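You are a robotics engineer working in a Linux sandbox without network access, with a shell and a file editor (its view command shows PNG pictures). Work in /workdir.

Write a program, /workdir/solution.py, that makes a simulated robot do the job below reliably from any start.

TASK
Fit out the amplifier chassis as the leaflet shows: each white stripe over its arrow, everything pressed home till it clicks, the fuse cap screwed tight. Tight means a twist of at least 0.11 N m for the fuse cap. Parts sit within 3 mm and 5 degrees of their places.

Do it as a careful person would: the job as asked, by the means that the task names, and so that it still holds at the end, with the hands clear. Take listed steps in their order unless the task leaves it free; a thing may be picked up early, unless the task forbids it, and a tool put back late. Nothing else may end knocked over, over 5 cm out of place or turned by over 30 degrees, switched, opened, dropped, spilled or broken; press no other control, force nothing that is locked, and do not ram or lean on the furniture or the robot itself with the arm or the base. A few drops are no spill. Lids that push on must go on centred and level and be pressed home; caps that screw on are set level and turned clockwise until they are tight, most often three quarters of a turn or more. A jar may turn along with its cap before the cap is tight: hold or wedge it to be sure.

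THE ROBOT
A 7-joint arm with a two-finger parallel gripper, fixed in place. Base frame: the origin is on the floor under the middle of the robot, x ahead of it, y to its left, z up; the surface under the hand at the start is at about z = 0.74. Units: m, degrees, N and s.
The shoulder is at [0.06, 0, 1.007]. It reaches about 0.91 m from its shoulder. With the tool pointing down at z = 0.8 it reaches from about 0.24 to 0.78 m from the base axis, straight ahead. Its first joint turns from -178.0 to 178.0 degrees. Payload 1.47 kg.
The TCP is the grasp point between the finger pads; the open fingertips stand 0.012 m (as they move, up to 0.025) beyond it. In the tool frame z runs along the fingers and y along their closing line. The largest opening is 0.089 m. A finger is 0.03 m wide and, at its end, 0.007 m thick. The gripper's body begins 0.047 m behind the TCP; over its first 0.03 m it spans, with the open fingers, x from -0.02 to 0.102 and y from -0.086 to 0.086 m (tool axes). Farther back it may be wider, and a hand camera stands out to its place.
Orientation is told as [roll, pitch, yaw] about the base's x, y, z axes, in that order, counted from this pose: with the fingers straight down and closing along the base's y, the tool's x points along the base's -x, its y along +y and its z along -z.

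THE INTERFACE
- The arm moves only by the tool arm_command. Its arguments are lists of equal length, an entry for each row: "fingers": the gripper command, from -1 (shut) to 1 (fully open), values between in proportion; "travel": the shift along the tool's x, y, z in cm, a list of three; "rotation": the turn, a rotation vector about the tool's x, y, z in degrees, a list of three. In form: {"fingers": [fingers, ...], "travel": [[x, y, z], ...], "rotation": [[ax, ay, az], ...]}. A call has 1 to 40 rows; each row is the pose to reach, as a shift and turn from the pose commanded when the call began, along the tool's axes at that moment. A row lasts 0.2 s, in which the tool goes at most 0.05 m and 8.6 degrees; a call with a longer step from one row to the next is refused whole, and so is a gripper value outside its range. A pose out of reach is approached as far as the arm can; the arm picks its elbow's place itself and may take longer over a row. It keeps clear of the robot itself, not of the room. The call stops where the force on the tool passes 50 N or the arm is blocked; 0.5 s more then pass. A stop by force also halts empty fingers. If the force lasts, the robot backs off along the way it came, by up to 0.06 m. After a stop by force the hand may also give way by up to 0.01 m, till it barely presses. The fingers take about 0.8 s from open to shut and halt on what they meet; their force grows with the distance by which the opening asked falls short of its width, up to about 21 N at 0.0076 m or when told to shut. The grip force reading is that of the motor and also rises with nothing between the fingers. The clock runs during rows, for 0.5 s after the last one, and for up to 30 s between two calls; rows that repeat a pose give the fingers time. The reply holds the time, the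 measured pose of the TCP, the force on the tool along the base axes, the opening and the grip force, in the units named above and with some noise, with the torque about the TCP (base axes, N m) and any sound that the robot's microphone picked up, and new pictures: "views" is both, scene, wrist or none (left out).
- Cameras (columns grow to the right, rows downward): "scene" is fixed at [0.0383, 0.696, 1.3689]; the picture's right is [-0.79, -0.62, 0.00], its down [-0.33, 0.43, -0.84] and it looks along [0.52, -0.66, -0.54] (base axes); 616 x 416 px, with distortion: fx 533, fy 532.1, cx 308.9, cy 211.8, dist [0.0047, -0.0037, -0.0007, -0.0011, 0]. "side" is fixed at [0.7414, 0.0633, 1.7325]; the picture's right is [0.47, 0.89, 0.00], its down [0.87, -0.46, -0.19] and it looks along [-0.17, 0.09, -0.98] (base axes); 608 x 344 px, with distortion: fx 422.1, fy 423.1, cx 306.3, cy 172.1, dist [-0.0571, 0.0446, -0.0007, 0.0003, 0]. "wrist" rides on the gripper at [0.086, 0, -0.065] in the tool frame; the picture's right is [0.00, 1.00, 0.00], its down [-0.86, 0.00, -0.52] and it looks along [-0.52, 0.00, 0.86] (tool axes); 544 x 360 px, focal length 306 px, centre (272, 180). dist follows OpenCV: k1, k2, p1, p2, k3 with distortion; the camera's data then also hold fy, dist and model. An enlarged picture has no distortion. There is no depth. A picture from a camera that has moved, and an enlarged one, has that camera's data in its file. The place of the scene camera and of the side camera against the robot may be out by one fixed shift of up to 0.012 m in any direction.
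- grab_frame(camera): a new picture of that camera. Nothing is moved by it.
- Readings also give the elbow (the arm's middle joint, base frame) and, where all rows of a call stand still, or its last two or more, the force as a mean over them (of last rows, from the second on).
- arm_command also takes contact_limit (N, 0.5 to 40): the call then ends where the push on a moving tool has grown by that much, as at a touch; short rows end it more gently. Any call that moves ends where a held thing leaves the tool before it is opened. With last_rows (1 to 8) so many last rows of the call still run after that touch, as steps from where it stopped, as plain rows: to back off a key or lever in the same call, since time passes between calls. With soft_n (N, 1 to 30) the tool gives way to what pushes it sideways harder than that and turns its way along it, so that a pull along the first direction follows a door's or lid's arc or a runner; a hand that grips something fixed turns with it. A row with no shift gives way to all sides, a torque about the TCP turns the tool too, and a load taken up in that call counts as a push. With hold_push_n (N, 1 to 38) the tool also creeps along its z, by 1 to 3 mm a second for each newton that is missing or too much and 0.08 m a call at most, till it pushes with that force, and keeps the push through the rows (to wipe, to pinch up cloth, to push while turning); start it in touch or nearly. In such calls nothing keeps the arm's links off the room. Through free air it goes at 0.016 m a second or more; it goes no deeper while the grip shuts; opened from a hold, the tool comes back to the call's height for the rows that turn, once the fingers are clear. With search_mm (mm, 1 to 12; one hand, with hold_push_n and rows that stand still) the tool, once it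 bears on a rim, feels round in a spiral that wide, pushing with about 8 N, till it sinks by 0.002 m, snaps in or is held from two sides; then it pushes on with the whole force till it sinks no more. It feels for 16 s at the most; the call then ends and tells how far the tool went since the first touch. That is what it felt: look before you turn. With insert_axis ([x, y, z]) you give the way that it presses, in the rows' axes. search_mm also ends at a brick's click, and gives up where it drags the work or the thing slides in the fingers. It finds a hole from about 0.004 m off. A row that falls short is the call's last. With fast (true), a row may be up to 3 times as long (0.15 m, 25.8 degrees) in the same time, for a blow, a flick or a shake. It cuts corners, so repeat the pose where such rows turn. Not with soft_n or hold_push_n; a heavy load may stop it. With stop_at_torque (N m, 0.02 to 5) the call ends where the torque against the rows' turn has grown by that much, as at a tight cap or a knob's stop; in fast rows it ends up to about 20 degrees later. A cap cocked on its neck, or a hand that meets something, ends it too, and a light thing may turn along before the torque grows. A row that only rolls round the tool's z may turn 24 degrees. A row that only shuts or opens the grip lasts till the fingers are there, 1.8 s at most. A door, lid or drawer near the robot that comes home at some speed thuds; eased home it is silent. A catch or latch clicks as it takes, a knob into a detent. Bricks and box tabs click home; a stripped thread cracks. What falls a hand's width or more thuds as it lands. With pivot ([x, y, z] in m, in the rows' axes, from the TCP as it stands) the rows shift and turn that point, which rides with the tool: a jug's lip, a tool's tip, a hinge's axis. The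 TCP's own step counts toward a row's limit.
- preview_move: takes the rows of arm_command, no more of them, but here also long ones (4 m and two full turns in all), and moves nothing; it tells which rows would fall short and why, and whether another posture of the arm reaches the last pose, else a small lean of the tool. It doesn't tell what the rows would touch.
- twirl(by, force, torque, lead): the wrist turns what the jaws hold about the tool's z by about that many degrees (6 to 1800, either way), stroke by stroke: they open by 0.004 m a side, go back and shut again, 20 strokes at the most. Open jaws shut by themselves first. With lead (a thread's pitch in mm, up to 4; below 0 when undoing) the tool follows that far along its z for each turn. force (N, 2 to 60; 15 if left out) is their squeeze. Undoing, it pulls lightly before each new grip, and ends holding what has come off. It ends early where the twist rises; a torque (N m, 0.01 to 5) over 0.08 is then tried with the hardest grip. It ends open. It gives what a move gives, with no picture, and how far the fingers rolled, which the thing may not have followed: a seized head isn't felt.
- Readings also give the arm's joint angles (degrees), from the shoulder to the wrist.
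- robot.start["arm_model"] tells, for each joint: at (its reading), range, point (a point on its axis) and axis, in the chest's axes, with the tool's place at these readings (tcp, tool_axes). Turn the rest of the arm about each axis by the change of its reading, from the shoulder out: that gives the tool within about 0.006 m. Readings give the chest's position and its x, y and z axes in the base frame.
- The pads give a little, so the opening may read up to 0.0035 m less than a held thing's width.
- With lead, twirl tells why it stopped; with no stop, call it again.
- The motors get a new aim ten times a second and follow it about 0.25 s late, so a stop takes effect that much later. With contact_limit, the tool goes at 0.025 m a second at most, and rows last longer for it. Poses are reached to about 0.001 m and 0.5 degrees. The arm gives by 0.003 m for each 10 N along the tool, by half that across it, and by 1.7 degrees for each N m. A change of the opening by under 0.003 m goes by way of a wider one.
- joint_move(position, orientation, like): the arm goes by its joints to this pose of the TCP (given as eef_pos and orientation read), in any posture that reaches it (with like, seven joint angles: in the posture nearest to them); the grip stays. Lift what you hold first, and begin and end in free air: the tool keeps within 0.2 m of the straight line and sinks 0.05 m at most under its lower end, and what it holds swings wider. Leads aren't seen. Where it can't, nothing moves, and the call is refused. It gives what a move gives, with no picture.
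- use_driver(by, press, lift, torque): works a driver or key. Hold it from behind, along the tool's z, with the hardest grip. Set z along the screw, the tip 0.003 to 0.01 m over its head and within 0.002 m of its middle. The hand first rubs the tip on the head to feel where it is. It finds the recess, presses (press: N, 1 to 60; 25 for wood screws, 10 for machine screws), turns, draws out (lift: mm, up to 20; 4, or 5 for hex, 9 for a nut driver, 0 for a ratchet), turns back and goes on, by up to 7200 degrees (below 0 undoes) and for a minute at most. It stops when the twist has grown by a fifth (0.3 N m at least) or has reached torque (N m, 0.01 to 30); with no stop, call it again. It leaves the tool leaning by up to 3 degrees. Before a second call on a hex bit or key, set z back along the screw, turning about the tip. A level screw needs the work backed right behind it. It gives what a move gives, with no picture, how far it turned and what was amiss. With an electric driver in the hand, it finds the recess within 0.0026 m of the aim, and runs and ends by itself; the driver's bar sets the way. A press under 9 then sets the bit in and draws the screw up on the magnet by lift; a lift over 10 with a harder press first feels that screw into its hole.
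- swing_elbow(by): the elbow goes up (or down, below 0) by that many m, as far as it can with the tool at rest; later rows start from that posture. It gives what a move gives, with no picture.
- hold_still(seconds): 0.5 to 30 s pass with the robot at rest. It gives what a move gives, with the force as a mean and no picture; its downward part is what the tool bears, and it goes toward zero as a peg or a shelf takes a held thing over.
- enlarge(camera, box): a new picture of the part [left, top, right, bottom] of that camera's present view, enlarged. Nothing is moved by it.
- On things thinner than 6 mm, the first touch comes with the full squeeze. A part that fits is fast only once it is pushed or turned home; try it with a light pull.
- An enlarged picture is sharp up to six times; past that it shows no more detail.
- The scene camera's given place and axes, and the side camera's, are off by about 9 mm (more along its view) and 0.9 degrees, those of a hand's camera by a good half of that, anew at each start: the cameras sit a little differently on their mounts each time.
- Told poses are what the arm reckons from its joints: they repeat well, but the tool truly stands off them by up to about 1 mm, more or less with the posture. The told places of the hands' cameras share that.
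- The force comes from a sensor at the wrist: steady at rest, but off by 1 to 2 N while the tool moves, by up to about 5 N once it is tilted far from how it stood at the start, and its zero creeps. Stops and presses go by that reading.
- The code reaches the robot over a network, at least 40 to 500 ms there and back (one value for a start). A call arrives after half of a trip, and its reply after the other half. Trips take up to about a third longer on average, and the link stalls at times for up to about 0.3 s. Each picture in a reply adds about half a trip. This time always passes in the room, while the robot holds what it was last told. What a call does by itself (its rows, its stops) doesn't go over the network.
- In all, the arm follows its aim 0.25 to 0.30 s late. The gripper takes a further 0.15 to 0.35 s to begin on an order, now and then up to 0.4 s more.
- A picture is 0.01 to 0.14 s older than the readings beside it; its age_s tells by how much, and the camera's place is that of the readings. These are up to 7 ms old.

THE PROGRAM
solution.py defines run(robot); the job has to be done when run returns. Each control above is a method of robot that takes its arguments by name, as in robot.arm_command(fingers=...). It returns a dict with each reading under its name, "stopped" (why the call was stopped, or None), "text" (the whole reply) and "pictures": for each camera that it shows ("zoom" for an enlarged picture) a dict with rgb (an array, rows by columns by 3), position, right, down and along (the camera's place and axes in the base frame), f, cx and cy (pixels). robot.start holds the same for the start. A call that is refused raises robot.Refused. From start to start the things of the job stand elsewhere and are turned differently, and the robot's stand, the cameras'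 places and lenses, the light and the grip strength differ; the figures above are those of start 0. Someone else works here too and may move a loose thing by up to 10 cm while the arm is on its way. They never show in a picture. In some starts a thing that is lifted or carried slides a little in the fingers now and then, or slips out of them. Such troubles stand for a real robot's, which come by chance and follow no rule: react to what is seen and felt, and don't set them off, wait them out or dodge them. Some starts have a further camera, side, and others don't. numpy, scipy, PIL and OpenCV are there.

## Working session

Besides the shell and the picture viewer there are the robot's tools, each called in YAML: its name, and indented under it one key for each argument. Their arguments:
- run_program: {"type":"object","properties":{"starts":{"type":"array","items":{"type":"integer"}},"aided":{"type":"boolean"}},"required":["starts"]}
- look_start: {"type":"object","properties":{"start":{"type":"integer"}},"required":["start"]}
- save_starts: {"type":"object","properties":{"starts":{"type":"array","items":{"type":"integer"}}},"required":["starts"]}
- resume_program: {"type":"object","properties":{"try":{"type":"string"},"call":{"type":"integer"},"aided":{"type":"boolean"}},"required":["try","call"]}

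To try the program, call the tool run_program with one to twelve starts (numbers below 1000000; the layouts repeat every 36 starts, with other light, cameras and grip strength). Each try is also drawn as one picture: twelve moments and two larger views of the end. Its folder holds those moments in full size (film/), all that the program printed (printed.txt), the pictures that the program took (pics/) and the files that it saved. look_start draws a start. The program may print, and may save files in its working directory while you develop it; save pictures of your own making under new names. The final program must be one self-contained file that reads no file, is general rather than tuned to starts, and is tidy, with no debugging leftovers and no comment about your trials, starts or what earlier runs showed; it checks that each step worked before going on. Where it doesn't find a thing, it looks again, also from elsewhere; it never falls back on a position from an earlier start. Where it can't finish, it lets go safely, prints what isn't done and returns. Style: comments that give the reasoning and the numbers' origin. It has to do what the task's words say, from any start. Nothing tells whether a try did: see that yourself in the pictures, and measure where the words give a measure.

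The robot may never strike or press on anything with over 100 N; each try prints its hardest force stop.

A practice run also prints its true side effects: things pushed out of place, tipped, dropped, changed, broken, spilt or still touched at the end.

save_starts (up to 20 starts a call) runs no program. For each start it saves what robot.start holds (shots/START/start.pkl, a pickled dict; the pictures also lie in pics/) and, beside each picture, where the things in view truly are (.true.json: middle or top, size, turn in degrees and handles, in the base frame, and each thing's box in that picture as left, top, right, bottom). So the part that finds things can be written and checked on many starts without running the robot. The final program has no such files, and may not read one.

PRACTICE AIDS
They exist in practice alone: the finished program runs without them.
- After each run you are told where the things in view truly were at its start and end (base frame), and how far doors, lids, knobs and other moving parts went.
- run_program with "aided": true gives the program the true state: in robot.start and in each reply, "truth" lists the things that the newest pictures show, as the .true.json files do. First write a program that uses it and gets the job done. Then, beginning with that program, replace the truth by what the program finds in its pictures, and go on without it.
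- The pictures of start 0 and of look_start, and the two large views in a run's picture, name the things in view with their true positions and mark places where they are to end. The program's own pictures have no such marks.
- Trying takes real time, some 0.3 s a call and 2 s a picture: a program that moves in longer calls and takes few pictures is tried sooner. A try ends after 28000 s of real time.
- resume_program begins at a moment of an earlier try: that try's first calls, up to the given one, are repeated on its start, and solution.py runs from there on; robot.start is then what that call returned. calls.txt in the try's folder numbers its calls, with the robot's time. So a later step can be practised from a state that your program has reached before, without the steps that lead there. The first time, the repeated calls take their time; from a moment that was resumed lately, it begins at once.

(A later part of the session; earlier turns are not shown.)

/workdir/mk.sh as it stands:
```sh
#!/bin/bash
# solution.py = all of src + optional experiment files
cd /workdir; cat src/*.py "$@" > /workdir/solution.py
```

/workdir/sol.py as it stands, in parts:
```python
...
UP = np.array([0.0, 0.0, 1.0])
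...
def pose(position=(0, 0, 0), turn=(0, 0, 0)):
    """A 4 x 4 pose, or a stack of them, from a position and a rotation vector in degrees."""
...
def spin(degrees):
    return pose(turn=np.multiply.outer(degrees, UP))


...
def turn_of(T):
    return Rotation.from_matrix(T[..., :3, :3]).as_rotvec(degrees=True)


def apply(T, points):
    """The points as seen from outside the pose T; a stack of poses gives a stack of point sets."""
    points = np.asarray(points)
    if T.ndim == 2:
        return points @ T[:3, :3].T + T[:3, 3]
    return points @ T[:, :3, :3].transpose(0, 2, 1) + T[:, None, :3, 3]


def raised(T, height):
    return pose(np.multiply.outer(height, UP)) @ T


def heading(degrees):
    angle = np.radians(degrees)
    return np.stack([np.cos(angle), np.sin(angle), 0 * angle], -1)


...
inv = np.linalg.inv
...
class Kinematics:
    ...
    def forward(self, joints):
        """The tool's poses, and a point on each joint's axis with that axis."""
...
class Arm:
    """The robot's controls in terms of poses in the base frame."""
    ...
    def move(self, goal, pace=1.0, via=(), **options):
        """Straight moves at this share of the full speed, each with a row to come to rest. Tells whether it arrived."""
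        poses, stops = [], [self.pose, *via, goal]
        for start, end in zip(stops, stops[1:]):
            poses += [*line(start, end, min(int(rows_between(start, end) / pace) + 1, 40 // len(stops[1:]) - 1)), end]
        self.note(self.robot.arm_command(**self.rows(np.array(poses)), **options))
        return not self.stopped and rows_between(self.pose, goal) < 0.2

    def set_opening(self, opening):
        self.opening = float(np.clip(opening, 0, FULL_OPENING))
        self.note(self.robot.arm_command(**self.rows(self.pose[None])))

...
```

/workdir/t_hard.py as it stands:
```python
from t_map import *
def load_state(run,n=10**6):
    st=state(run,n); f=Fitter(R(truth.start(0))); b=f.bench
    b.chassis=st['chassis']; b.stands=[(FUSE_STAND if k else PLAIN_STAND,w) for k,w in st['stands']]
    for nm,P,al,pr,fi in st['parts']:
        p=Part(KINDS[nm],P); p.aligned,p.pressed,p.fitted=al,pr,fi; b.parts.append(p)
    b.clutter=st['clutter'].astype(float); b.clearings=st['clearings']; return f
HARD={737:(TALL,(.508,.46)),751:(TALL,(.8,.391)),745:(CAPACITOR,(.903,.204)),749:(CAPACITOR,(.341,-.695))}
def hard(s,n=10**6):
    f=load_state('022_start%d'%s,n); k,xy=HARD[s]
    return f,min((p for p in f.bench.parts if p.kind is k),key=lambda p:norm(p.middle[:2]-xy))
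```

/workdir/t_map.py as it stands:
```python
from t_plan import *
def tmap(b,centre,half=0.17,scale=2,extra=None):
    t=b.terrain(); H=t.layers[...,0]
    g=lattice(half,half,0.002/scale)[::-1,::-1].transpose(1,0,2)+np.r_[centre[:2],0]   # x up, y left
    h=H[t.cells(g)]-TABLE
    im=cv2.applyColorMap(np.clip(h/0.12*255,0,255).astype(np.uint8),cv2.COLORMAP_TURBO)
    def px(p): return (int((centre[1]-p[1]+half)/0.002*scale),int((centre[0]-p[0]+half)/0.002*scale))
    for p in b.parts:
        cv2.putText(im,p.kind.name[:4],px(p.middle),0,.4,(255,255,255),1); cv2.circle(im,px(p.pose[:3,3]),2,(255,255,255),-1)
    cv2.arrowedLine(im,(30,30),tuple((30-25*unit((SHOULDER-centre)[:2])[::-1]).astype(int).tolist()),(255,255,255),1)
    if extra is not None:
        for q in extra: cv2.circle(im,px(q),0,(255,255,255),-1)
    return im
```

run_program:
  starts: [737,745,749,751]
  aided: true

```text
start 737: the program ran to its end; ended at 1557 s after 561 calls; force stops 0; side effects: none; picture: runs/024_start737/film.png
truly, at the start (base frame, m): amplifier chassis middle [0.394, 0.398, 0.798], turned -45.0 degrees; fuse middle [0.149, 0.584, 0.759], turned 122.0 degrees; short valve middle [0.617, 0.22, 0.776], turned -37.0 degrees; short valve middle [0.158, 0.432, 0.776], turned -115.0 degrees; tall valve middle [0.508, 0.46, 0.756], turned -120.0 degrees; tall valve middle [0.551, 0.094, 0.756], turned -130.0 degrees; rectifier valve middle [0.286, 0.298, 0.756], turned -98.0 degrees; capacitor can middle [0.426, 0.05, 0.757], turned 74.0 degrees; valve shield middle [0.326, 0.215, 0.779], turned -144.0 degrees; fuse cap middle [0.231, 0.26, 0.752], turned -77.0 degrees; valve stand middle [0.518, 0.199, 0.749], turned -45.0 degrees
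truly, at the end (base frame, m): amplifier chassis middle [0.358, 0.36, 0.798], turned -47.0 degrees; short valve middle [0.294, 0.382, 0.835], turned -47.0 degrees; short valve middle [0.249, 0.429, 0.835], turned -46.0 degrees; tall valve middle [0.335, 0.338, 0.846], turned -47.0 degrees; tall valve middle [0.376, 0.295, 0.846], turned -46.0 degrees; rectifier valve middle [0.418, 0.251, 0.841], turned -46.0 degrees; capacitor can middle [0.353, 0.435, 0.842], turned -44.0 degrees; valve shield middle [0.249, 0.429, 0.837], turned 76.0 degrees; fuse cap middle [0.307, 0.484, 0.823], turned -2.0 degrees; valve stand middle [0.235, 0.638, 0.749], turned -58.0 degrees; valve stand middle [0.518, 0.199, 0.749], turned -45.0 degrees; blue power plug middle [0.108, 0.681, 0.746], turned -45.0 degrees
calls 561 pics 174 cpu 241 ['126:the capacitor slipped out of the fingers', '335:the fingers did not close on the rectifier']

start 745: the program ran to its end; ended at 1420 s after 564 calls; force stops 0; side effects: none; picture: runs/024_start745/film.png
truly, at the start (base frame, m): amplifier chassis middle [0.647, 0.301, 0.798], turned 142.0 degrees; fuse middle [0.372, 0.345, 0.759], turned 135.0 degrees; short valve middle [0.511, 0.175, 0.776], turned 49.0 degrees; short valve middle [0.469, 0.146, 0.776], turned 130.0 degrees; tall valve middle [0.364, 0.449, 0.756], turned -68.0 degrees; tall valve middle [0.849, 0.085, 0.755], turned -60.0 degrees; rectifier valve middle [0.406, 0.282, 0.756], turned -37.0 degrees; capacitor can middle [0.903, 0.204, 0.757], turned -158.0 degrees; valve shield middle [0.61, 0.111, 0.779], turned 57.0 degrees; fuse cap middle [0.587, 0.615, 0.752], turned -12.0 degrees; blue power lead middle [0.258, 0.514, 0.742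]; red patch lead middle [0.167, 0.579, 0.743]; red patch plug middle [0.274, 0.65, 0.747], turned -45.0 degrees; blue power plug middle [0.319, 0.611, 0.746], turned -45.0 degrees; blue power plug middle [0.355, 0.575, 0.746], turned -45.0 degrees; red patch plug middle [0.237, 0.687, 0.747], turned -45.0 degrees
truly, at the end (base frame, m): amplifier chassis middle [0.627, 0.283, 0.798], turned 143.0 degrees; short valve middle [0.745, 0.234, 0.835], turned 144.0 degrees; short valve middle [0.693, 0.273, 0.835], turned 143.0 degrees; tall valve middle [0.645, 0.308, 0.846], turned 144.0 degrees; tall valve middle [0.597, 0.344, 0.846], turned 143.0 degrees; rectifier valve middle [0.549, 0.38, 0.841], turned 143.0 degrees; capacitor can middle [0.644, 0.209, 0.842], turned 143.0 degrees; valve shield middle [0.745, 0.234, 0.837], turned 77.0 degrees; fuse cap middle [0.698, 0.17, 0.823], turned 58.0 degrees; valve stand middle [0.444, 0.417, 0.749], turned -45.0 degrees; leaflet middle [0.84, 0.471, 0.873], turned -46.0 degrees; blue power plug middle [0.355, 0.575, 0.746], turned -45.0 degrees; blue power lead middle [0.258, 0.514, 0.742]
calls 564 pics 163 cpu 226 ['142:the fingers met something on the way to the capacitor', '231:the capacitor slipped out of the fingers']

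start 749: the program ran to its end; ended at 1376 s after 474 calls; force stops 0; side effects: none; picture: runs/024_start749/film.png
truly, at the start (base frame, m): amplifier chassis middle [0.321, -0.535, 0.798], turned -136.0 degrees; fuse middle [0.343, -0.234, 0.759], turned 61.0 degrees; short valve middle [0.036, -0.644, 0.776], turned -136.0 degrees; short valve middle [0.506, -0.536, 0.776], turned 46.0 degrees; tall valve middle [0.343, -0.293, 0.755], turned -118.0 degrees; tall valve middle [0.122, -0.514, 0.756], turned 175.0 degrees; rectifier valve middle [0.258, -0.371, 0.756], turned 98.0 degrees; capacitor can middle [0.341, -0.695, 0.757], turned 159.0 degrees; valve shield middle [-0.004, -0.553, 0.779], turned 136.0 degrees; fuse cap middle [0.251, -0.263, 0.752], turned -117.0 degrees
truly, at the end (base frame, m): amplifier chassis middle [0.287, -0.496, 0.798], turned -137.0 degrees; short valve middle [0.31, -0.432, 0.835], turned -137.0 degrees; short valve middle [0.357, -0.388, 0.835], turned -137.0 degrees; tall valve middle [0.266, -0.473, 0.846], turned -136.0 degrees; tall valve middle [0.222, -0.514, 0.846], turned -137.0 degrees; rectifier valve middle [0.179, -0.555, 0.841], turned -137.0 degrees; capacitor can middle [0.363, -0.492, 0.842], turned -138.0 degrees; valve shield middle [0.357, -0.388, 0.837], turned 119.0 degrees; fuse cap middle [0.412, -0.446, 0.823], turned 136.0 degrees; valve stand middle [0.431, -0.283, 0.749], turned -119.0 degrees; leaflet middle [0.574, -0.697, 0.873], turned -142.0 degrees; blue power plug middle [0.61, -0.25, 0.746], turned -135.0 degrees; blue power lead middle [0.549, -0.152, 0.742]
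calls 474 pics 134 cpu 187 []

start 751: the program ran to its end; ended at 1486 s after 603 calls; force stops 0; side effects: none; picture: runs/024_start751/film.png
truly, at the start (base frame, m): amplifier chassis middle [0.677, 0.327, 0.798], turned -45.0 degrees; fuse middle [0.369, 0.391, 0.759], turned 137.0 degrees; short valve middle [0.65, 0.137, 0.776], turned -3.0 degrees; short valve middle [0.476, 0.409, 0.776], turned 134.0 degrees; tall valve middle [0.524, 0.244, 0.756], turned -34.0 degrees; tall valve middle [0.8, 0.391, 0.756], turned 56.0 degrees; rectifier valve middle [0.436, 0.29, 0.756], turned 148.0 degrees; capacitor can middle [0.594, 0.184, 0.757], turned 33.0 degrees; valve shield middle [0.59, 0.068, 0.779], turned -106.0 degrees; fuse cap middle [0.304, 0.356, 0.752], turned -56.0 degrees
truly, at the end (base frame, m): amplifier chassis middle [0.619, 0.276, 0.798], turned -45.0 degrees; short valve middle [0.509, 0.343, 0.835], turned -45.0 degrees; short valve middle [0.555, 0.296, 0.835], turned -46.0 degrees; tall valve middle [0.639, 0.211, 0.846], turned -45.0 degrees; tall valve middle [0.597, 0.254, 0.846], turned -45.0 degrees; rectifier valve middle [0.681, 0.168, 0.841], turned -45.0 degrees; capacitor can middle [0.613, 0.351, 0.842], turned -45.0 degrees; valve shield middle [0.509, 0.343, 0.837], turned 119.0 degrees; fuse cap middle [0.566, 0.399, 0.823], turned -26.0 degrees; valve stand middle [0.437, 0.465, 0.749], turned -43.0 degrees; blue power plug middle [0.391, 0.61, 0.746], turned -45.0 degrees; blue power lead middle [0.293, 0.549, 0.742]; leaflet middle [0.841, 0.579, 0.873], turned -40.0 degrees
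calls 603 pics 194 cpu 272 ['170:the arm did not arrive (None)', '176:the arm did not arrive (None)', '272:the rectifier slipped out of the fingers', '396:the tall valve slipped out of the fingers']
```

```bash
cd /workdir && for s in 737 745 749 751; do echo "--- $s"; grep -n "slid\|drag\|nudge\|!!\|Trace\|best_slide" runs/024_start$s/log.txt | cut -c1-210; tail -3 runs/024_start$s/log.txt | cut -c1-200; done
```

```text
--- 737
38: 126  386 p46 !! pick the capacitor slipped out of the fingers
128: 324  893 p114 nudge inf
129: 324  893 p114 best_slide 8.3 -0.06 ['rectifier']
133: 335  927 p117 !! pick the fingers did not close on the rectifier
136: 339  938 p119 nudge inf
137: 339  938 p119 best_slide 8.4 -0.06 ['rectifier']
149: 360  995 p125 nudge inf
150: 360  995 p125 best_slide 6.4 -0.06 []
151: 364 1017 p125 drag False None [13.9 11.1  0.4] 0.0538 [ 12.2  22.8  37.7 115.9 -19.2  46.6 -72.6]
152: 373 1039 p128 slid -0.06 [  2.1 -52.8   0. ] yaw -1.5 err [-0.4  1.2] 0.4
237: 513 1425 p162 drag False stopped in row 9: the force on the tool changed by as much as was asked; the commanded pose now lies on the row's line, as far along as the tool got [-3.  -2.9  4.3] 0.0542 [ 15.3 
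238: 522 1446 p165 slid 0.05271622512433527 [  1.9 -53.    0.1] yaw -1.6 err [-0.6  0.9] 0.4
239: 527 1466 p165 drag False stopped in row 9: the force on the tool changed by as much as was asked; the commanded pose now lies on the row's line, as far along as the tool got [-1.5 -0.5  3.4] 0.0542 [ 26.2 
240: 535 1483 p168 slid 0.03791578704385125 [  2.3 -53.    0.1] yaw -1.6 err [0.5 0.3] 0.4
241: 539 1498 p168 drag False stopped in row 9: the force on the tool changed by as much as was asked; the commanded pose now lies on the row's line, as far along as the tool got [-0.2 -2.2  3.3] 0.0542 [  46.5
242: 548 1519 p171 slid 0.02486939708629812 [  2.2 -52.9   0.2] yaw -1.6 err [0.4 0.4] 0.4
243: 553 1538 p171 drag False None [-21.3 -20.6  14. ] 0.0538 [ 56.6  20.4 -15.2 112.4  22.1  52.1  74.4]
244: 561 1557 p174 slid 0.014791235535865845 [  2.1 -52.7   0.2] yaw -1.6 err [0.3 0.5] 0.4
 548 1519 p171 slid 0.02486939708629812 [  2.2 -52.9   0.2] yaw -1.6 err [0.4 0.4] 0.4
 553 1538 p171 drag False None [-21.3 -20.6  14. ] 0.0538 [ 56.6  20.4 -15.2 112.4  22.1  52.1  74.4]
 561 1557 p174 slid 0.014791235535865845 [  2.1 -52.7   0.2] yaw -1.6 err [0.3 0.5] 0.4
--- 745
36: 120  338 p45 nudge inf
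37: 120  338 p45 best_slide 13.9 0.04 []
38: 124  358 p45 drag False None [12.3 15.3 -0.1] 0.054 [ 32.5  28.   -7.8 101.8   5.   49.8  59.1]
39: 132  373 p48 slid 0.04 [ 4.8 26.2  0.1] yaw 0.9 err [-2.1 -0.3] 0.3
44: 142  405 p51 !! approach the fingers met something on the way to the capacitor
92: 231  651 p63 !! go the capacitor slipped out of the fingers
254: 543 1371 p157 drag False stopped in row 9: the force on the tool changed by as much as was asked; the commanded pose now lies on the row's line, as far along as the tool got [-3.9 -1.5  3.2] 0.0543 [ 10.5 
255: 551 1386 p160 slid -0.026109458763906357 [ 4.7 26.4  0.2] yaw 1.0 err [-1.4  0.5] 0.3
256: 555 1398 p160 drag False None [-23.1 -18.3  10.6] 0.054 [   0.7   31.9   31.    98.9  -20.2   56.1 -103.6]
257: 564 1420 p163 slid -0.011282062952467933 [ 4.8 26.2  0.2] yaw 1.0 err [-1.3  0.3] 0.3
 551 1386 p160 slid -0.026109458763906357 [ 4.7 26.4  0.2] yaw 1.0 err [-1.4  0.5] 0.3
 555 1398 p160 drag False None [-23.1 -18.3  10.6] 0.054 [   0.7   31.9   31.    98.9  -20.2   56.1 -103.6]
 564 1420 p163 slid -0.011282062952467933 [ 4.8 26.2  0.2] yaw 1.0 err [-1.3  0.3] 0.3
--- 749
40: 123  369 p45 nudge inf
41: 123  369 p45 best_slide 10.4 -0.06 ['rectifier', 'tall valve']
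54: 145  431 p51 nudge inf
55: 145  431 p51 best_slide 8.4 -0.06 ['tall valve']
72: 173  510 p57 nudge inf
73: 173  510 p57 best_slide 6.4 -0.06 []
74: 177  533 p57 drag True None [ 15.5 -16.8  -0.4] 0.054 [-82.9  34.6  21.3  93.6 -14.5  53.9 -99.8]
75: 186  556 p60 slid -0.06 [ -3.  -51.4   0.1] yaw -0.2 err [-1.2  0.2] 0.3
227: 426 1243 p122 drag False stopped in row 9: the force on the tool changed by as much as was asked; the commanded pose now lies on the row's line, as far along as the tool got [-2.   2.2  2.9] 0.0544 [-90.3 
228: 435 1266 p125 slid 0.0513661144981441 [ -2.7 -51.4   0.2] yaw -0.2 err [-1.   0.2] 0.3
229: 440 1285 p125 drag False stopped in row 10: the force on the tool changed by as much as was asked; the commanded pose now lies on the row's line, as far along as the tool got [-1.   0.3  1.7] 0.0544 [-67.7
230: 448 1302 p128 slid 0.03640498231157553 [ -2.6 -51.4   0.2] yaw -0.2 err [-0.9  0.2] 0.3
231: 453 1321 p128 drag False stopped in row 8: the force on the tool changed by as much as was asked; the commanded pose now lies on the row's line, as far along as the tool got [-2.4  3.7  2.2] 0.0562 [-58.7 
232: 461 1338 p131 slid 0.023373366017415822 [ -2.5 -51.4   0.3] yaw -0.2 err [-0.8  0.2] 0.3
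233: 465 1351 p131 drag False None [-17.1  28.3  11.7] 0.0562 [ -56.7   45.4  -18.5   73.7   21.8   75.5 -121.9]
234: 474 1375 p134 slid 0.013361705737668962 [ -2.4 -51.4   0.4] yaw -0.2 err [-0.7  0.2] 0.3
 461 1338 p131 slid 0.023373366017415822 [ -2.5 -51.4   0.3] yaw -0.2 err [-0.8  0.2] 0.3
 465 1351 p131 drag False None [-17.1  28.3  11.7] 0.0562 [ -56.7   45.4  -18.5   73.7   21.8   75.5 -121.9]
 474 1375 p134 slid 0.013361705737668962 [ -2.4 -51.4   0.4] yaw -0.2 err [-0.7  0.2] 0.3
--- 751
65: 170  450 p54 !! go the arm did not arrive (None)
72: 176  458 p54 !! go the arm did not arrive (None)
129: 261  669 p79 nudge inf
130: 261  669 p79 nudge inf
131: 261  669 p79 best_slide 16.6 -0.085 ['rectifier', 'tall valve']
137: 272  707 p82 !! go the rectifier slipped out of the fingers
141: 330  816 p111 nudge inf
142: 330  816 p111 nudge inf
143: 330  816 p111 best_slide 16.6 -0.085 ['rectifier', 'tall valve']
155: 352  879 p117 nudge inf
156: 352  879 p117 nudge inf
157: 352  879 p117 best_slide 14.6 -0.085 ['tall valve']
170: 374  940 p123 nudge inf
171: 374  940 p123 nudge inf
172: 374  940 p123 best_slide 12.6 -0.085 []
173: 378  968 p123 drag True None [17.7 16.3 -5.7] 0.0559 [33.  42.1 -5.4 81.2 -8.4 47.9 79.6]
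174: 386  984 p126 slid -0.085 [ -3.7 -77.1   0. ] yaw -0.2 err [0.2 0.3] -0.2
179: 396 1010 p129 !! pick the tall valve slipped out of the fingers
247: 556 1370 p182 drag False stopped in row 9: the force on the tool changed by as much as was asked; the commanded pose now lies on the row's line, as far along as the tool got [-1.6 -0.7  1.6] 0.0552 [26.9 4
248: 564 1386 p185 slid 0.07714719719443597 [ -3.8 -77.2   0.1] yaw -0.2 err [0.2 0.2] -0.2
249: 568 1399 p185 drag False stopped in row 9: the force on the tool changed by as much as was asked; the commanded pose now lies on the row's line, as far along as the tool got [-2.7 -0.8  2.6] 0.0552 [  17.7
250: 577 1420 p188 slid 0.06222237767805085 [ -3.9 -77.3   0.2] yaw -0.2 err [0.1 0.1] -0.2
251: 582 1437 p188 drag False stopped in row 9: the force on the tool changed by as much as was asked; the commanded pose now lies on the row's line, as far along as the tool got [-2.2 -0.3  3. ] 0.0544 [ 36.6 
252: 590 1453 p191 slid 0.04933222856118705 [ -3.7 -77.2   0.2] yaw -0.2 err [0.3 0.1] -0.2
253: 594 1466 p191 drag False stopped in row 9: the force on the tool changed by as much as was asked; the commanded pose now lies on the row's line, as far along as the tool got [-3.1 -1.6  0.9] 0.0544 [  27.3
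254: 603 1486 p194 slid 0.03925296756996192 [ -3.7 -77.4   0.3] yaw -0.2 err [0.3 0. ] -0.2
 590 1453 p191 slid 0.04933222856118705 [ -3.7 -77.2   0.2] yaw -0.2 err [0.3 0.1] -0.2
 594 1466 p191 drag False stopped in row 9: the force on the tool changed by as much as was asked; the commanded pose now lies on the row's line, as far along as the tool got [-3.1 -1.6  0.9] 0.0544 [
 603 1486 p194 slid 0.03925296756996192 [ -3.7 -77.4   0.3] yaw -0.2 err [0.3 0. ] -0.2
```

View /workdir/runs/024_start751/film.png

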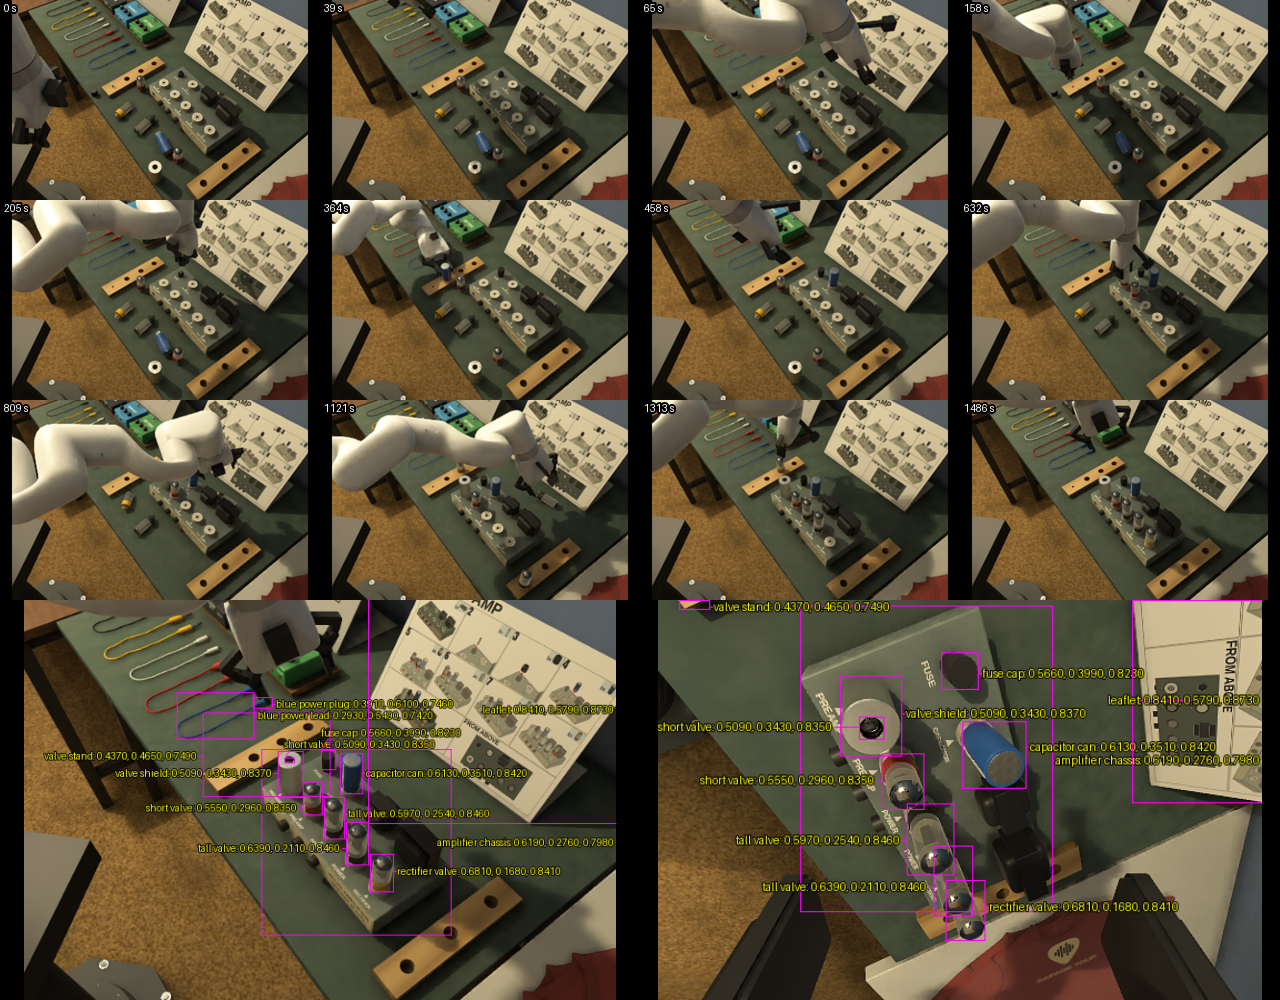

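```bash
cd /workdir && sed -n 508,516p runs/024_start737/calls.txt | cut -c1-150; cat > exp/drag2.py <<'E'

class Kinematics:
    def __init__(s,st): pass
def run(robot):
    arm=Arm(robot); arm.opening=0; y=heading(-46.5+90); T0=arm.pose.copy(); C=spin(-46.5)[:3,:3]
    np.set_printoptions(precision=1,suppress=True)
    def rep(t): print(t,((arm.pose-T0)[:3,3]@C*1e3),arm.force@C,'stop' if arm.stopped else '',round(arm.width,4))
    rep('start')
    arm.move(raised(arm.pose,.003),.02,contact_limit=12); rep('lift')
    arm.move(raised(arm.pose,.002),.02,contact_limit=12); rep('lift')
    for k in range(3):
        arm.move(pose(.012*y)@arm.pose,.05,contact_limit=35); rep('push')
    for k in range(3):
        arm.move(pose(-.012*y)@arm.pose,.05,contact_limit=35); rep('pull')
    arm.move(pose(.06*y+.006*UP)@arm.pose,.05,contact_limit=35); rep('push long')
    arm.move(raised(arm.pose,-.003),.02,contact_limit=12); rep('lower')
    arm.set_opening(.075); rep('open'); arm.move(raised(arm.pose,.06),.3)
E
./mk.sh exp/drag2.py
```

```text
508 1408.2 s enlarge
509 1415.0 s arm_command
510 1416.9 s arm_command
511 1420.0 s arm_command
512 1422.2 s arm_command
513 1424.9 s arm_command
514 1426.6 s arm_command
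515 1428.5 s arm_command
516 1434.3 s arm_command
```

resume_program:
  try: "024_start737"
  call: 512
  aided: true

```text
start 737: the program ran to its end; ended at 1450 s after 12 calls; force stops 0; side effects: none; picture: runs/025_start737/film.png
truly, at the start (base frame, m): amplifier chassis middle [0.394, 0.398, 0.798], turned -45.0 degrees; fuse middle [0.149, 0.584, 0.759], turned 122.0 degrees; short valve middle [0.617, 0.22, 0.776], turned -37.0 degrees; short valve middle [0.158, 0.432, 0.776], turned -115.0 degrees; tall valve middle [0.508, 0.46, 0.756], turned -120.0 degrees; tall valve middle [0.551, 0.094, 0.756], turned -130.0 degrees; rectifier valve middle [0.286, 0.298, 0.756], turned -98.0 degrees; capacitor can middle [0.426, 0.05, 0.757], turned 74.0 degrees; valve shield middle [0.326, 0.215, 0.779], turned -144.0 degrees; fuse cap middle [0.231, 0.26, 0.752], turned -77.0 degrees; valve stand middle [0.518, 0.199, 0.749], turned -45.0 degrees
truly, at the end (base frame, m): amplifier chassis middle [0.373, 0.367, 0.798], turned -46.0 degrees; short valve middle [0.309, 0.388, 0.835], turned -46.0 degrees; short valve middle [0.263, 0.434, 0.835], turned -45.0 degrees; tall valve middle [0.351, 0.345, 0.846], turned -45.0 degrees; tall valve middle [0.393, 0.302, 0.846], turned -45.0 degrees; rectifier valve middle [0.435, 0.259, 0.841], turned -45.0 degrees; capacitor can middle [0.367, 0.442, 0.842], turned -43.0 degrees; valve shield middle [0.263, 0.434, 0.837], turned 77.0 degrees; fuse cap middle [0.32, 0.49, 0.823], turned -1.0 degrees; valve stand middle [0.518, 0.199, 0.749], turned -45.0 degrees; leaflet middle [0.606, 0.573, 0.873], turned -42.0 degrees; valve stand middle [0.235, 0.638, 0.749], turned -58.0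 degrees
start [0. 0. 0.] [-2.1  5.2  0.5]  0.0538
lift [ 0.1 -0.1  0.3] [-2.1  5.5 -6. ]  0.0538
lift [0.3 0.1 0.7] [-2.3  9.6 -8.6]  0.0538
push [0.2 0.6 0.7] [  0.  -22.2   2.9]  0.0538
push [ 0.1  7.6 -0.1] [  1.7 -33.4   6.6]  0.0538
push [-0.2 20.3 -0.4] [  0.7 -31.3   4.3]  0.0542
pull [-0.  19.9 -0.1] [ 0.7 -3.6 -0.8]  0.0542
pull [ 2.  16.5  0.8] [ 0.9 15.2 -7.8]  0.0542
pull [5.5 6.7 2.3] [  4.8  18.9 -14. ]  0.0538
push long [ 4.1 17.1  1.8] [-1.4  5.8 -3.4] stop 0.0538
lower [ 4.  17.   1.8] [-1.5  4.5  1.5]  0.0538
open [ 4.  16.9  1.6] [-0.7  0.7  0.9]  0.0749
```

```bash
cd /workdir && cat > exp/drag2.py <<'E'

class Kinematics:
    def __init__(s,st): pass
def run(robot):
    arm=Arm(robot); arm.opening=0; y=heading(-46.5+90); x=heading(-46.5); T0=arm.pose.copy(); C=spin(-46.5)[:3,:3]
    np.set_printoptions(precision=1,suppress=True)
    def rep(t): print(t,((arm.pose-T0)[:3,3]@C*1e3),arm.force@C,'stop' if arm.stopped else '',round(arm.width,4),'roll %.1f'%(turn_of(arm.pose@inv(T0))@x))
    at=0
    def regrip(roll,dz):
        global tool
        arm.set_opening(.075); tip=apply(arm.pose,.021*UP); c=apply(T0,.021*UP)+y*((tip-apply(T0,.021*UP))@y)+dz*UP
        tool=pose(c,roll*x)@pose(-apply(T0,.021*UP))@T0
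        arm.move(tool,.1); arm.move(tool,.1,contact_limit=5); arm.set_opening(0); rep('regrip roll %d dz %.0f'%(roll,dz*1e3))
    for roll,dz,lift in ((0,0,.005),(0,0,.010),(6,0,0.0),(0,-.008,0),(0,-.008,.005)):
        regrip(roll,dz)
        arm.move(pose(.03*y+lift*UP)@arm.pose,.05,via=[pose(.008*y+.6*lift*UP)@arm.pose],contact_limit=40); rep('  push lift %.0f'%(lift*1e3))
        a=(arm.pose-T0)[:3,3]@y
        regrip(0,-.004)
        arm.move(pose(-(a+.005)*y)@arm.pose,.05,contact_limit=40); rep('  pull')
    arm.set_opening(.075); rep('open'); arm.move(raised(arm.pose,.06),.3)
E
./mk.sh exp/drag2.py
```

```text
(no output)
```

resume_program:
  try: "024_start737"
  call: 512

```text
start 737: the program ran to its end; ended at 1530 s after 52 calls; force stops 0; side effects: none; picture: runs/026_start737/film.png
truly, at the start (base frame, m): amplifier chassis middle [0.394, 0.398, 0.798], turned -45.0 degrees; fuse middle [0.149, 0.584, 0.759], turned 122.0 degrees; short valve middle [0.617, 0.22, 0.776], turned -37.0 degrees; short valve middle [0.158, 0.432, 0.776], turned -115.0 degrees; tall valve middle [0.508, 0.46, 0.756], turned -120.0 degrees; tall valve middle [0.551, 0.094, 0.756], turned -130.0 degrees; rectifier valve middle [0.286, 0.298, 0.756], turned -98.0 degrees; capacitor can middle [0.426, 0.05, 0.757], turned 74.0 degrees; valve shield middle [0.326, 0.215, 0.779], turned -144.0 degrees; fuse cap middle [0.231, 0.26, 0.752], turned -77.0 degrees; valve stand middle [0.518, 0.199, 0.749], turned -45.0 degrees
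truly, at the end (base frame, m): amplifier chassis middle [0.366, 0.355, 0.798], turned -48.0 degrees; short valve middle [0.303, 0.378, 0.835], turned -48.0 degrees; short valve middle [0.259, 0.426, 0.835], turned -47.0 degrees; tall valve middle [0.343, 0.334, 0.846], turned -48.0 degrees; tall valve middle [0.383, 0.29, 0.846], turned -47.0 degrees; rectifier valve middle [0.424, 0.245, 0.841], turned -47.0 degrees; capacitor can middle [0.363, 0.431, 0.842], turned -45.0 degrees; valve shield middle [0.259, 0.426, 0.837], turned 75.0 degrees; fuse cap middle [0.318, 0.48, 0.823], turned -3.0 degrees; valve stand middle [0.518, 0.199, 0.749], turned -45.0 degrees; leaflet middle [0.606, 0.573, 0.873], turned -42.0 degrees; valve stand middle [0.235, 0.638, 0.749], turned -58.0 degrees
regrip roll 0 dz 0 [-0.5  0.1  0.2] [-1.4  4.3  0.8]  0.0538 roll 0.4
  push lift 5 [-0.6  4.6 -1.4] [-1.   1.9  0.8] stop 0.0542 roll -2.2
regrip roll 0 dz -4 [-0.6  4.  -3.4] [-0.5  1.3  0.6]  0.0538 roll -0.3
  pull [ 0.5  2.1 -3.4] [-1.1 20.6 -1.2]  0.0538 roll 0.4
regrip roll 0 dz 0 [ 0.7  2.1 -0.1] [-0.3 -0.   1.8]  0.0538 roll -0.3
  push lift 10 [ 0.4 18.8 -0.3] [  1.7 -25.1   0.7]  0.0542 roll -2.4
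regrip roll 0 dz -4 [-0.4 18.6  2.7] [-0.  -4.8 15.8]  0.0581 roll -0.2
  pull [3.3 7.7 3. ] [ 2.2 27.8  2.8]  0.0577 roll 1.7
regrip roll 6 dz 0 [-2.6  6.6 -2. ] [-3.2  6.5  1.9]  0.055 roll 5.3
  push lift 0 [-2.8  7.9 -4.6] [-0.  -2.2  4.7] stop 0.0538 roll 1.4
regrip roll 0 dz -4 [ 0.3  8.4 -4.2] [-0.8 -0.2  0.7]  0.0538 roll -0.1
  pull [ 2.2  4.7 -4.2] [-0.6 22.5 -2.9]  0.0538 roll 0.5
regrip roll 0 dz -8 [ 0.7  5.  -8.1] [-1.9  3.2  0.8]  0.0542 roll 0.0
  push lift 0 [ 0.8  6.8 -9.8] [-1.2 -0.5  0.5] stop 0.0538 roll -1.2
regrip roll 0 dz -4 [ 0.1  6.5 -4.7] [-0.6  0.2  0.7]  0.0538 roll -0.1
  pull [ 1.5  2.2 -4.9] [-1.1 21.3 -2.6]  0.0538 roll 0.5
regrip roll 0 dz -8 [-0.2  2.3 -7.5] [-0.8 -0.6  4.1]  0.0542 roll 0.1
  push lift 5 [ 0.2 10.2 -8.6] [-0.3 12.9  0.8] stop 0.0538 roll -1.1
regrip roll 0 dz -4 [ 0.2  9.7 -2.9] [-0.3  1.1  0.7]  0.0538 roll 0.0
  pull [ 2.8  2.5 -3. ] [ 1.6 17.8  0.5]  0.0538 roll 0.6
open [ 2.8  2.6 -2.9] [-0.4  0.8  0.9]  0.0749 roll 0.5
```

```bash
cd /workdir && cat lg; ./lg 745 120 240 "probe|stripe" | cut -c1-170; sed -n 128,137p runs/024_start737/log.txt | cut -c1-200; sed -n '58,76p;175,182p' runs/024_start751/log.txt | cut -c1-220
```

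```text
#!/bin/bash
# lg <start> <from call> <to call> [exclude regex]
awk -v a=$2 -v b=$3 '$1>=a && $1<=b' $(ls -d runs/*_start$1 | tail -1)/log.txt | grep -Ev "${4:-swing_elbow}" | tr -s ' ' | cut -c1-190
 120 338 p45 locate capacitor sc 0.69 0.35 err[ 0.9 -1.8 0.6] tilt 90.9/90 dir 0.1 [904. 202. 758.]
 120 338 p45 plan NONE 0
 120 338 p45 nudge inf
 120 338 p45 best_slide 13.9 0.04 []
 124 358 p45 drag False None [12.3 15.3 -0.1] 0.054 [ 32.5 28. -7.8 101.8 5. 49.8 59.1]
 132 373 p48 slid 0.04 [ 4.8 26.2 0.1] yaw 0.9 err [-2.1 -0.3] 0.3
 137 390 p50 locate capacitor sc 0.65 0.31 err[ 0.6 -1.7 0.7] tilt 90.9/90 dir -0.6 [904. 202. 758.]
 137 390 p50 plan 21.8 pick 9.1 lean 54 mat [295. 380. 757.]
 141 404 p51 arm_command ['the forearm leant on something, up to 11 N'] [9.0, 85.7, 15.6, 35.6, 23.5, 7.9, -45.4]
 142 405 p51 arm_command ['the forearm leant on something, up to 11 N'] [8.9, 74.0, 12.2, 47.0, 30.0, 8.6, -47.6]
 142 405 p51 !! approach the fingers met something on the way to the capacitor
 144 410 p51 swing_elbow [] [32.9, 60.9, -24.7, 62.2, 4.2, 24.5, -12.9]
 147 415 p53 locate capacitor sc 0.65 0.27 err[ 0.7 -1.7 0.4] tilt 90.5/90 dir 0.4 [903. 201. 757.]
 147 415 p53 plan 23.3 pick 10.7 lean 50 mat [295. 380. 757.]
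 152 426 p54 approach share 0.74 [ 0.2 0.2 -0. ] err[ 0.9 -1.4 0.4] tilt 90.5/90 dir 0.4 open 55 miss [ 0.9 -0.8 0.3] [ 10.5 89.7 9.8 26.1 22.1 17.9 -39.4]
 154 430 p54 picked w 84.8
 156 436 p55 held err[1.6 2.2 0.5] tilt 90.1/90 dir -1.1
 156 436 p55 sight [0. 0. 0.] 
 165 454 p57 locate capacitor sc 0.78 0.27 err[ 1.4 -1.1 1. ] tilt 91.4/90 dir 1.2 [257. 398. 758.]
 165 454 p57 plan 5.5 pick 1.2 lean 55 hole [515. 486. 744.]
 169 469 p58 approach share 0.48 [0.4 0.2 0. ] err[ 1.8 -0.9 1. ] tilt 91.4/90 dir 1.2 open 12 miss [ 0. -0.2 0. ] [ 63.4 25.2 18.5 122.8 -51.4 59.6 -34.7]
 171 473 p58 picked w 33.2
 173 479 p59 held err[-3.1 -4.8 5.5] tilt 0.1/5
 173 479 p59 sight [ 0.5 -0.5 -0. ] 0.55
 224 632 p62 plan 0.3 pick 0.3 lean 0 socket [645. 208. 800.]
 228 645 p63 approach share 0.53 [-0.9 0.1 0. ] err[ 0.7 -1. -0.5] tilt 0.0/0 open 12 miss [-0.2 -0.2 0.3] [46.6 48.7 0.2 71.6 0.2 59.6 61.3]
 230 649 p63 picked w 33.2
 231 651 p63 arm_command ['stopped in row 8: the held thing left the tool; the commanded pose is now the measured one'] [30.7, 29.1, 0.2, 80.6, -0.5, 67.0, 31.4]
 231 651 p63 !! go the capacitor slipped out of the fingers
 324  893 p114 nudge inf
 324  893 p114 best_slide 8.3 -0.06 ['rectifier']
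 328  907 p116 locate rectifier sc 0.73 0.11 err[ 1.1 -0.  -0. ] tilt 90.2/91 dir 0.0  [287. 298. 756.]
 328  907 p116 plan 6.0 pick 1.2 lean 65 hole [206. 619. 744.]
 332  922 p117 approach share 0.73 [-1.   0.9 -0. ] err[ 0.   0.8 -0. ] tilt 90.2/91 dir 0.0 open 12 miss [0.3 0.3 0.6] [ 37.8   4.3  24.3 151.9 -61.8  29.1 -53.7]
 335  927 p117 !! pick the fingers did not close on the rectifier
 339  938 p119 locate tall valve sc 0.79 0.45 err[ 0.9  0.7 -0. ] tilt 90.2/91 dir -0.6  [509. 461. 756.]
 339  938 p119 plan NONE 0
 339  938 p119 nudge inf
 339  938 p119 best_slide 8.4 -0.06 ['rectifier']
 159  425 p53 feel socket True probes 1.0
 165  444 p54    arm_command ['out of reach, approached as far as the arm can: row 5 (row 5: the arm is stretched; short by 0.016 m and 7.0 d'] [29.0, 66.1, -14.6, 26.8, -155.1, -50.4, -156.8]
 166  445 p54    swing_elbow [] [29.0, 66.5, -15.1, 26.1, -154.7, -50.8, -156.6]
 167  446 p54    arm_command ['out of reach, approached as far as the arm can: row 5 (row 5: the arm is stretched; short by 0.016 m and 7.0 d'] [28.6, 68.0, -15.5, 23.4, -153.8, -51.8, -156.3]
 168  448 p54    swing_elbow [] [28.7, 67.5, -15.5, 24.2, -153.8, -51.4, -156.5]
 169  449 p54    arm_command ['out of reach, approached as far as the arm can: row 5 (row 5: the arm is stretched; short by 0.016 m and 7.0 d'] [28.5, 69.2, -16.8, 21.1, -152.7, -52.9, -155.9]
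 170  450 p54    swing_elbow [] [29.1, 66.9, -16.6, 25.6, -152.3, -51.0, -157.3]
 170  450 p54 !! go the arm did not arrive (None)
 171  453 p54    arm_command ['out of reach, approached as far as the arm can: row 8 (row 8: joint 5, 7 at its end (1 is at the shoulder); sh'] [29.9, 15.0, -3.2, 76.9, -173.7, -55.6, -176.4]
 172  454 p54    swing_elbow [] [29.9, 15.2, -3.3, 76.5, -173.7, -55.8, -176.3]
 173  455 p54    arm_command ['out of reach, approached as far as the arm can: row 2 (row 2: joint 5, 7 at its end (1 is at the shoulder); sh'] [30.6, 13.7, -3.4, 78.0, -174.8, -55.6, -175.6]
 174  456 p54    swing_elbow [] [30.6, 13.8, -3.4, 78.0, -174.7, -55.6, -175.6]
 175  458 p54    arm_command ['out of reach, approached as far as the arm can: row 5 (row 5: joint 5, 7 at its end (1 is at the shoulder); sh'] [30.1, 14.1, -3.3, 77.5, -173.8, -56.1, -176.1]
 176  458 p54    swing_elbow [] [30.1, 14.1, -3.3, 77.5, -173.8, -56.1, -176.1]
 176  458 p54 !! go the arm did not arrive (None)
 178  464 p54    joint_move [] [29.2, -26.6, -0.8, 129.5, -0.4, 45.9, 0.4]
 178  464 p54 by_joints True [ 29.2 -26.6  -0.8 129.5  -0.4  45.9   0.4]
 182  472 p56    stripe 0.2 c0.91 facing 14
 182  472 p56    stripe 173.8 c0.18 facing 106
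 390  997 p128 locate tall valve sc 0.75 0.36 err[-0.5  1.2 -0. ] tilt 90.0/91 dir -0.1  [799. 392. 756.]
 390  997 p128 plan 18.0 pick 6.4 lean 110 mat [291. 389. 756.]
 394 1006 p129 approach share 0.64 [-0.2 -0.2  0. ] err[-0.8  1.  -0. ] tilt 90.0/91 dir -0.1 open 12 miss [0.4 0.2 0.2] [ 37.3  79.6 -20.7  32.   10.3  44.3  69.8]
 396 1010 p129    arm_command ['stopped in row 8: the held thing left the tool; the commanded pose is now the measured one'] [38.0, 74.2, -20.7, 35.7, 10.1, 46.1, 68.9]
 396 1010 p129 !! pick the tall valve slipped out of the fingers
 398 1019 p129    swing_elbow [] [-8.1, -50.3, -15.2, 150.2, -20.3, 49.3, 16.1]
 451 1082 p156 [1127 230] stock [('tall v', 89), ('rectif', 0), ('tall v', 0)] missing [] 2
 455 1121 p158 locate tall valve sc 0.75 0.33 err[0.2 0.7 0. ] tilt 89.9/91 dir -0.5  [802. 400. 756.]
```

```bash
cd /workdir && grep -l "leant" runs/0{19,2}*/log.txt | head; grep -h "leant" runs/0{19,2}*/log.txt | cut -c1-170; sed -n 137,146p runs/024_start737/log.txt | cut -c1-200; ./px <<'E'
from t_hard import *
f=load_state('024_start745',125); b=f.bench; K=f.arm.kinematics
C=b.chassis@pose((.0048,.0262,0))@spin(.9)
for j in ([9.0, 85.7, 15.6, 35.6, 23.5, 7.9, -45.4],[8.9, 74.0, 12.2, 47.0, 30.0, 8.6, -47.6],[10.5,89.7,9.8,26.1,22.1,17.9,-39.4]):
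    T,P,A=K.forward(np.array([j])); print('tcp',(apply(inv(C),T[0,:3,3])*1e3).round())
    for k in (1,2,3,4,5,6): print('  j',k+1,(apply(inv(C),P[0,k])*1e3).round(),(A[0,k]@C[:3,:3]).round(2))
print([(q.kind.name,(apply(inv(C),q.middle)*1e3).round()) for q in b.parts])
E
```

```text
runs/024_start745/log.txt
 141  404 p51    arm_command ['the forearm leant on something, up to 11 N'] [9.0, 85.7, 15.6, 35.6, 23.5, 7.9, -45.4]
 142  405 p51    arm_command ['the forearm leant on something, up to 11 N'] [8.9, 74.0, 12.2, 47.0, 30.0, 8.6, -47.6]
 339  938 p119 best_slide 8.4 -0.06 ['rectifier']
 343  952 p121 locate rectifier sc 0.00 0.00 ..0.62 err[ 3.   1.1 -0. ] tilt 90.0/91 dir -2.0  [204. 340. 756.]
 343  952 p121 plan 5.6 pick 1.3 lean 55 hole [206. 619. 744.]
 347  965 p122 approach share 0.46 [-2.9  0.1 -0. ] err[ 0.2  1.2 -0. ] tilt 90.0/91 dir -2.0 open 12 miss [-0.3 -0.1 -0.2] [ 63.9  15.1  23.  138.2 -49.8  54.6 -30.7]
 349  969 p122 picked w 30.0
 351  975 p123 held err[-0.6 -0.1  0.4] tilt 0.2/1
 351  975 p123 sight [0.  0.6 0. ] 0.95
 353  979 p123     probe aim [0. 0.] at [-0.4 -0.2 17.4] F [-0.6  2.   0.9]  
 354  983 p123     probe aim [0. 0.] at [0.3 0.1 0.7] F [-0.8  1.5  1.6] stop 
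 354  983 p123 feel hole True probes 1.0
tcp [-271. -110.   32.]
  j 2 [286. 557. 267.] [ 0.72 -0.7   0.  ]
  j 3 [ 82. 347. 289.] [-0.7  -0.71  0.08]
  j 4 [ 90. 335. 239.] [ 0.7  -0.66  0.27]
  j 5 [-116.   71.  132.] [-0.48 -0.72 -0.5 ]
  j 6 [-116.   71.  132.] [ 0.44 -0.69  0.57]
  j 7 [-214.   -2.  119.] [-0.37 -0.72 -0.58]
tcp [-269. -109.   90.]
  j 2 [286. 557. 267.] [ 0.72 -0.7   0.  ]
  j 3 [ 89. 355. 348.] [-0.67 -0.69  0.28]
  j 4 [ 87. 337. 299.] [ 0.74 -0.64  0.2 ]
  j 5 [-115.   71.  193.] [-0.49 -0.72 -0.5 ]
  j 6 [-115.   71.  193.] [ 0.41 -0.69  0.6 ]
  j 7 [-214.   -1.  178.] [-0.36 -0.72 -0.59]
tcp [-270. -109.   26.]
  j 2 [286. 557. 267.] [ 0.73 -0.68  0.  ]
  j 3 [ 87. 342. 269.] [-0.68 -0.73  0.01]
  j 4 [ 94. 335. 217.] [ 0.72 -0.67  0.17]
  j 5 [-128.   75.  139.] [-0.56 -0.71 -0.43]
  j 6 [-128.   75.  139.] [ 0.52 -0.7   0.49]
  j 7 [-220.   -5.  122.] [-0.33 -0.69 -0.64]
[('short valve', array([ 28., 147.,  34.])), ('shield', array([-89., 139.,  37.])), ('rectifier', array([177., 123.,  14.])), ('short valve', array([ 44., 195.,  33.])), ('fuse cap', array([-129.,   16.,   84.])), ('capacitor', array([-269., -110.,   17.])), ('tall valve', array([310.,  15.,  14.])), ('tall valve', array([-296.,   17.,   15.])), ('fuse', array([-130.,   16.,   74.]))]
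```

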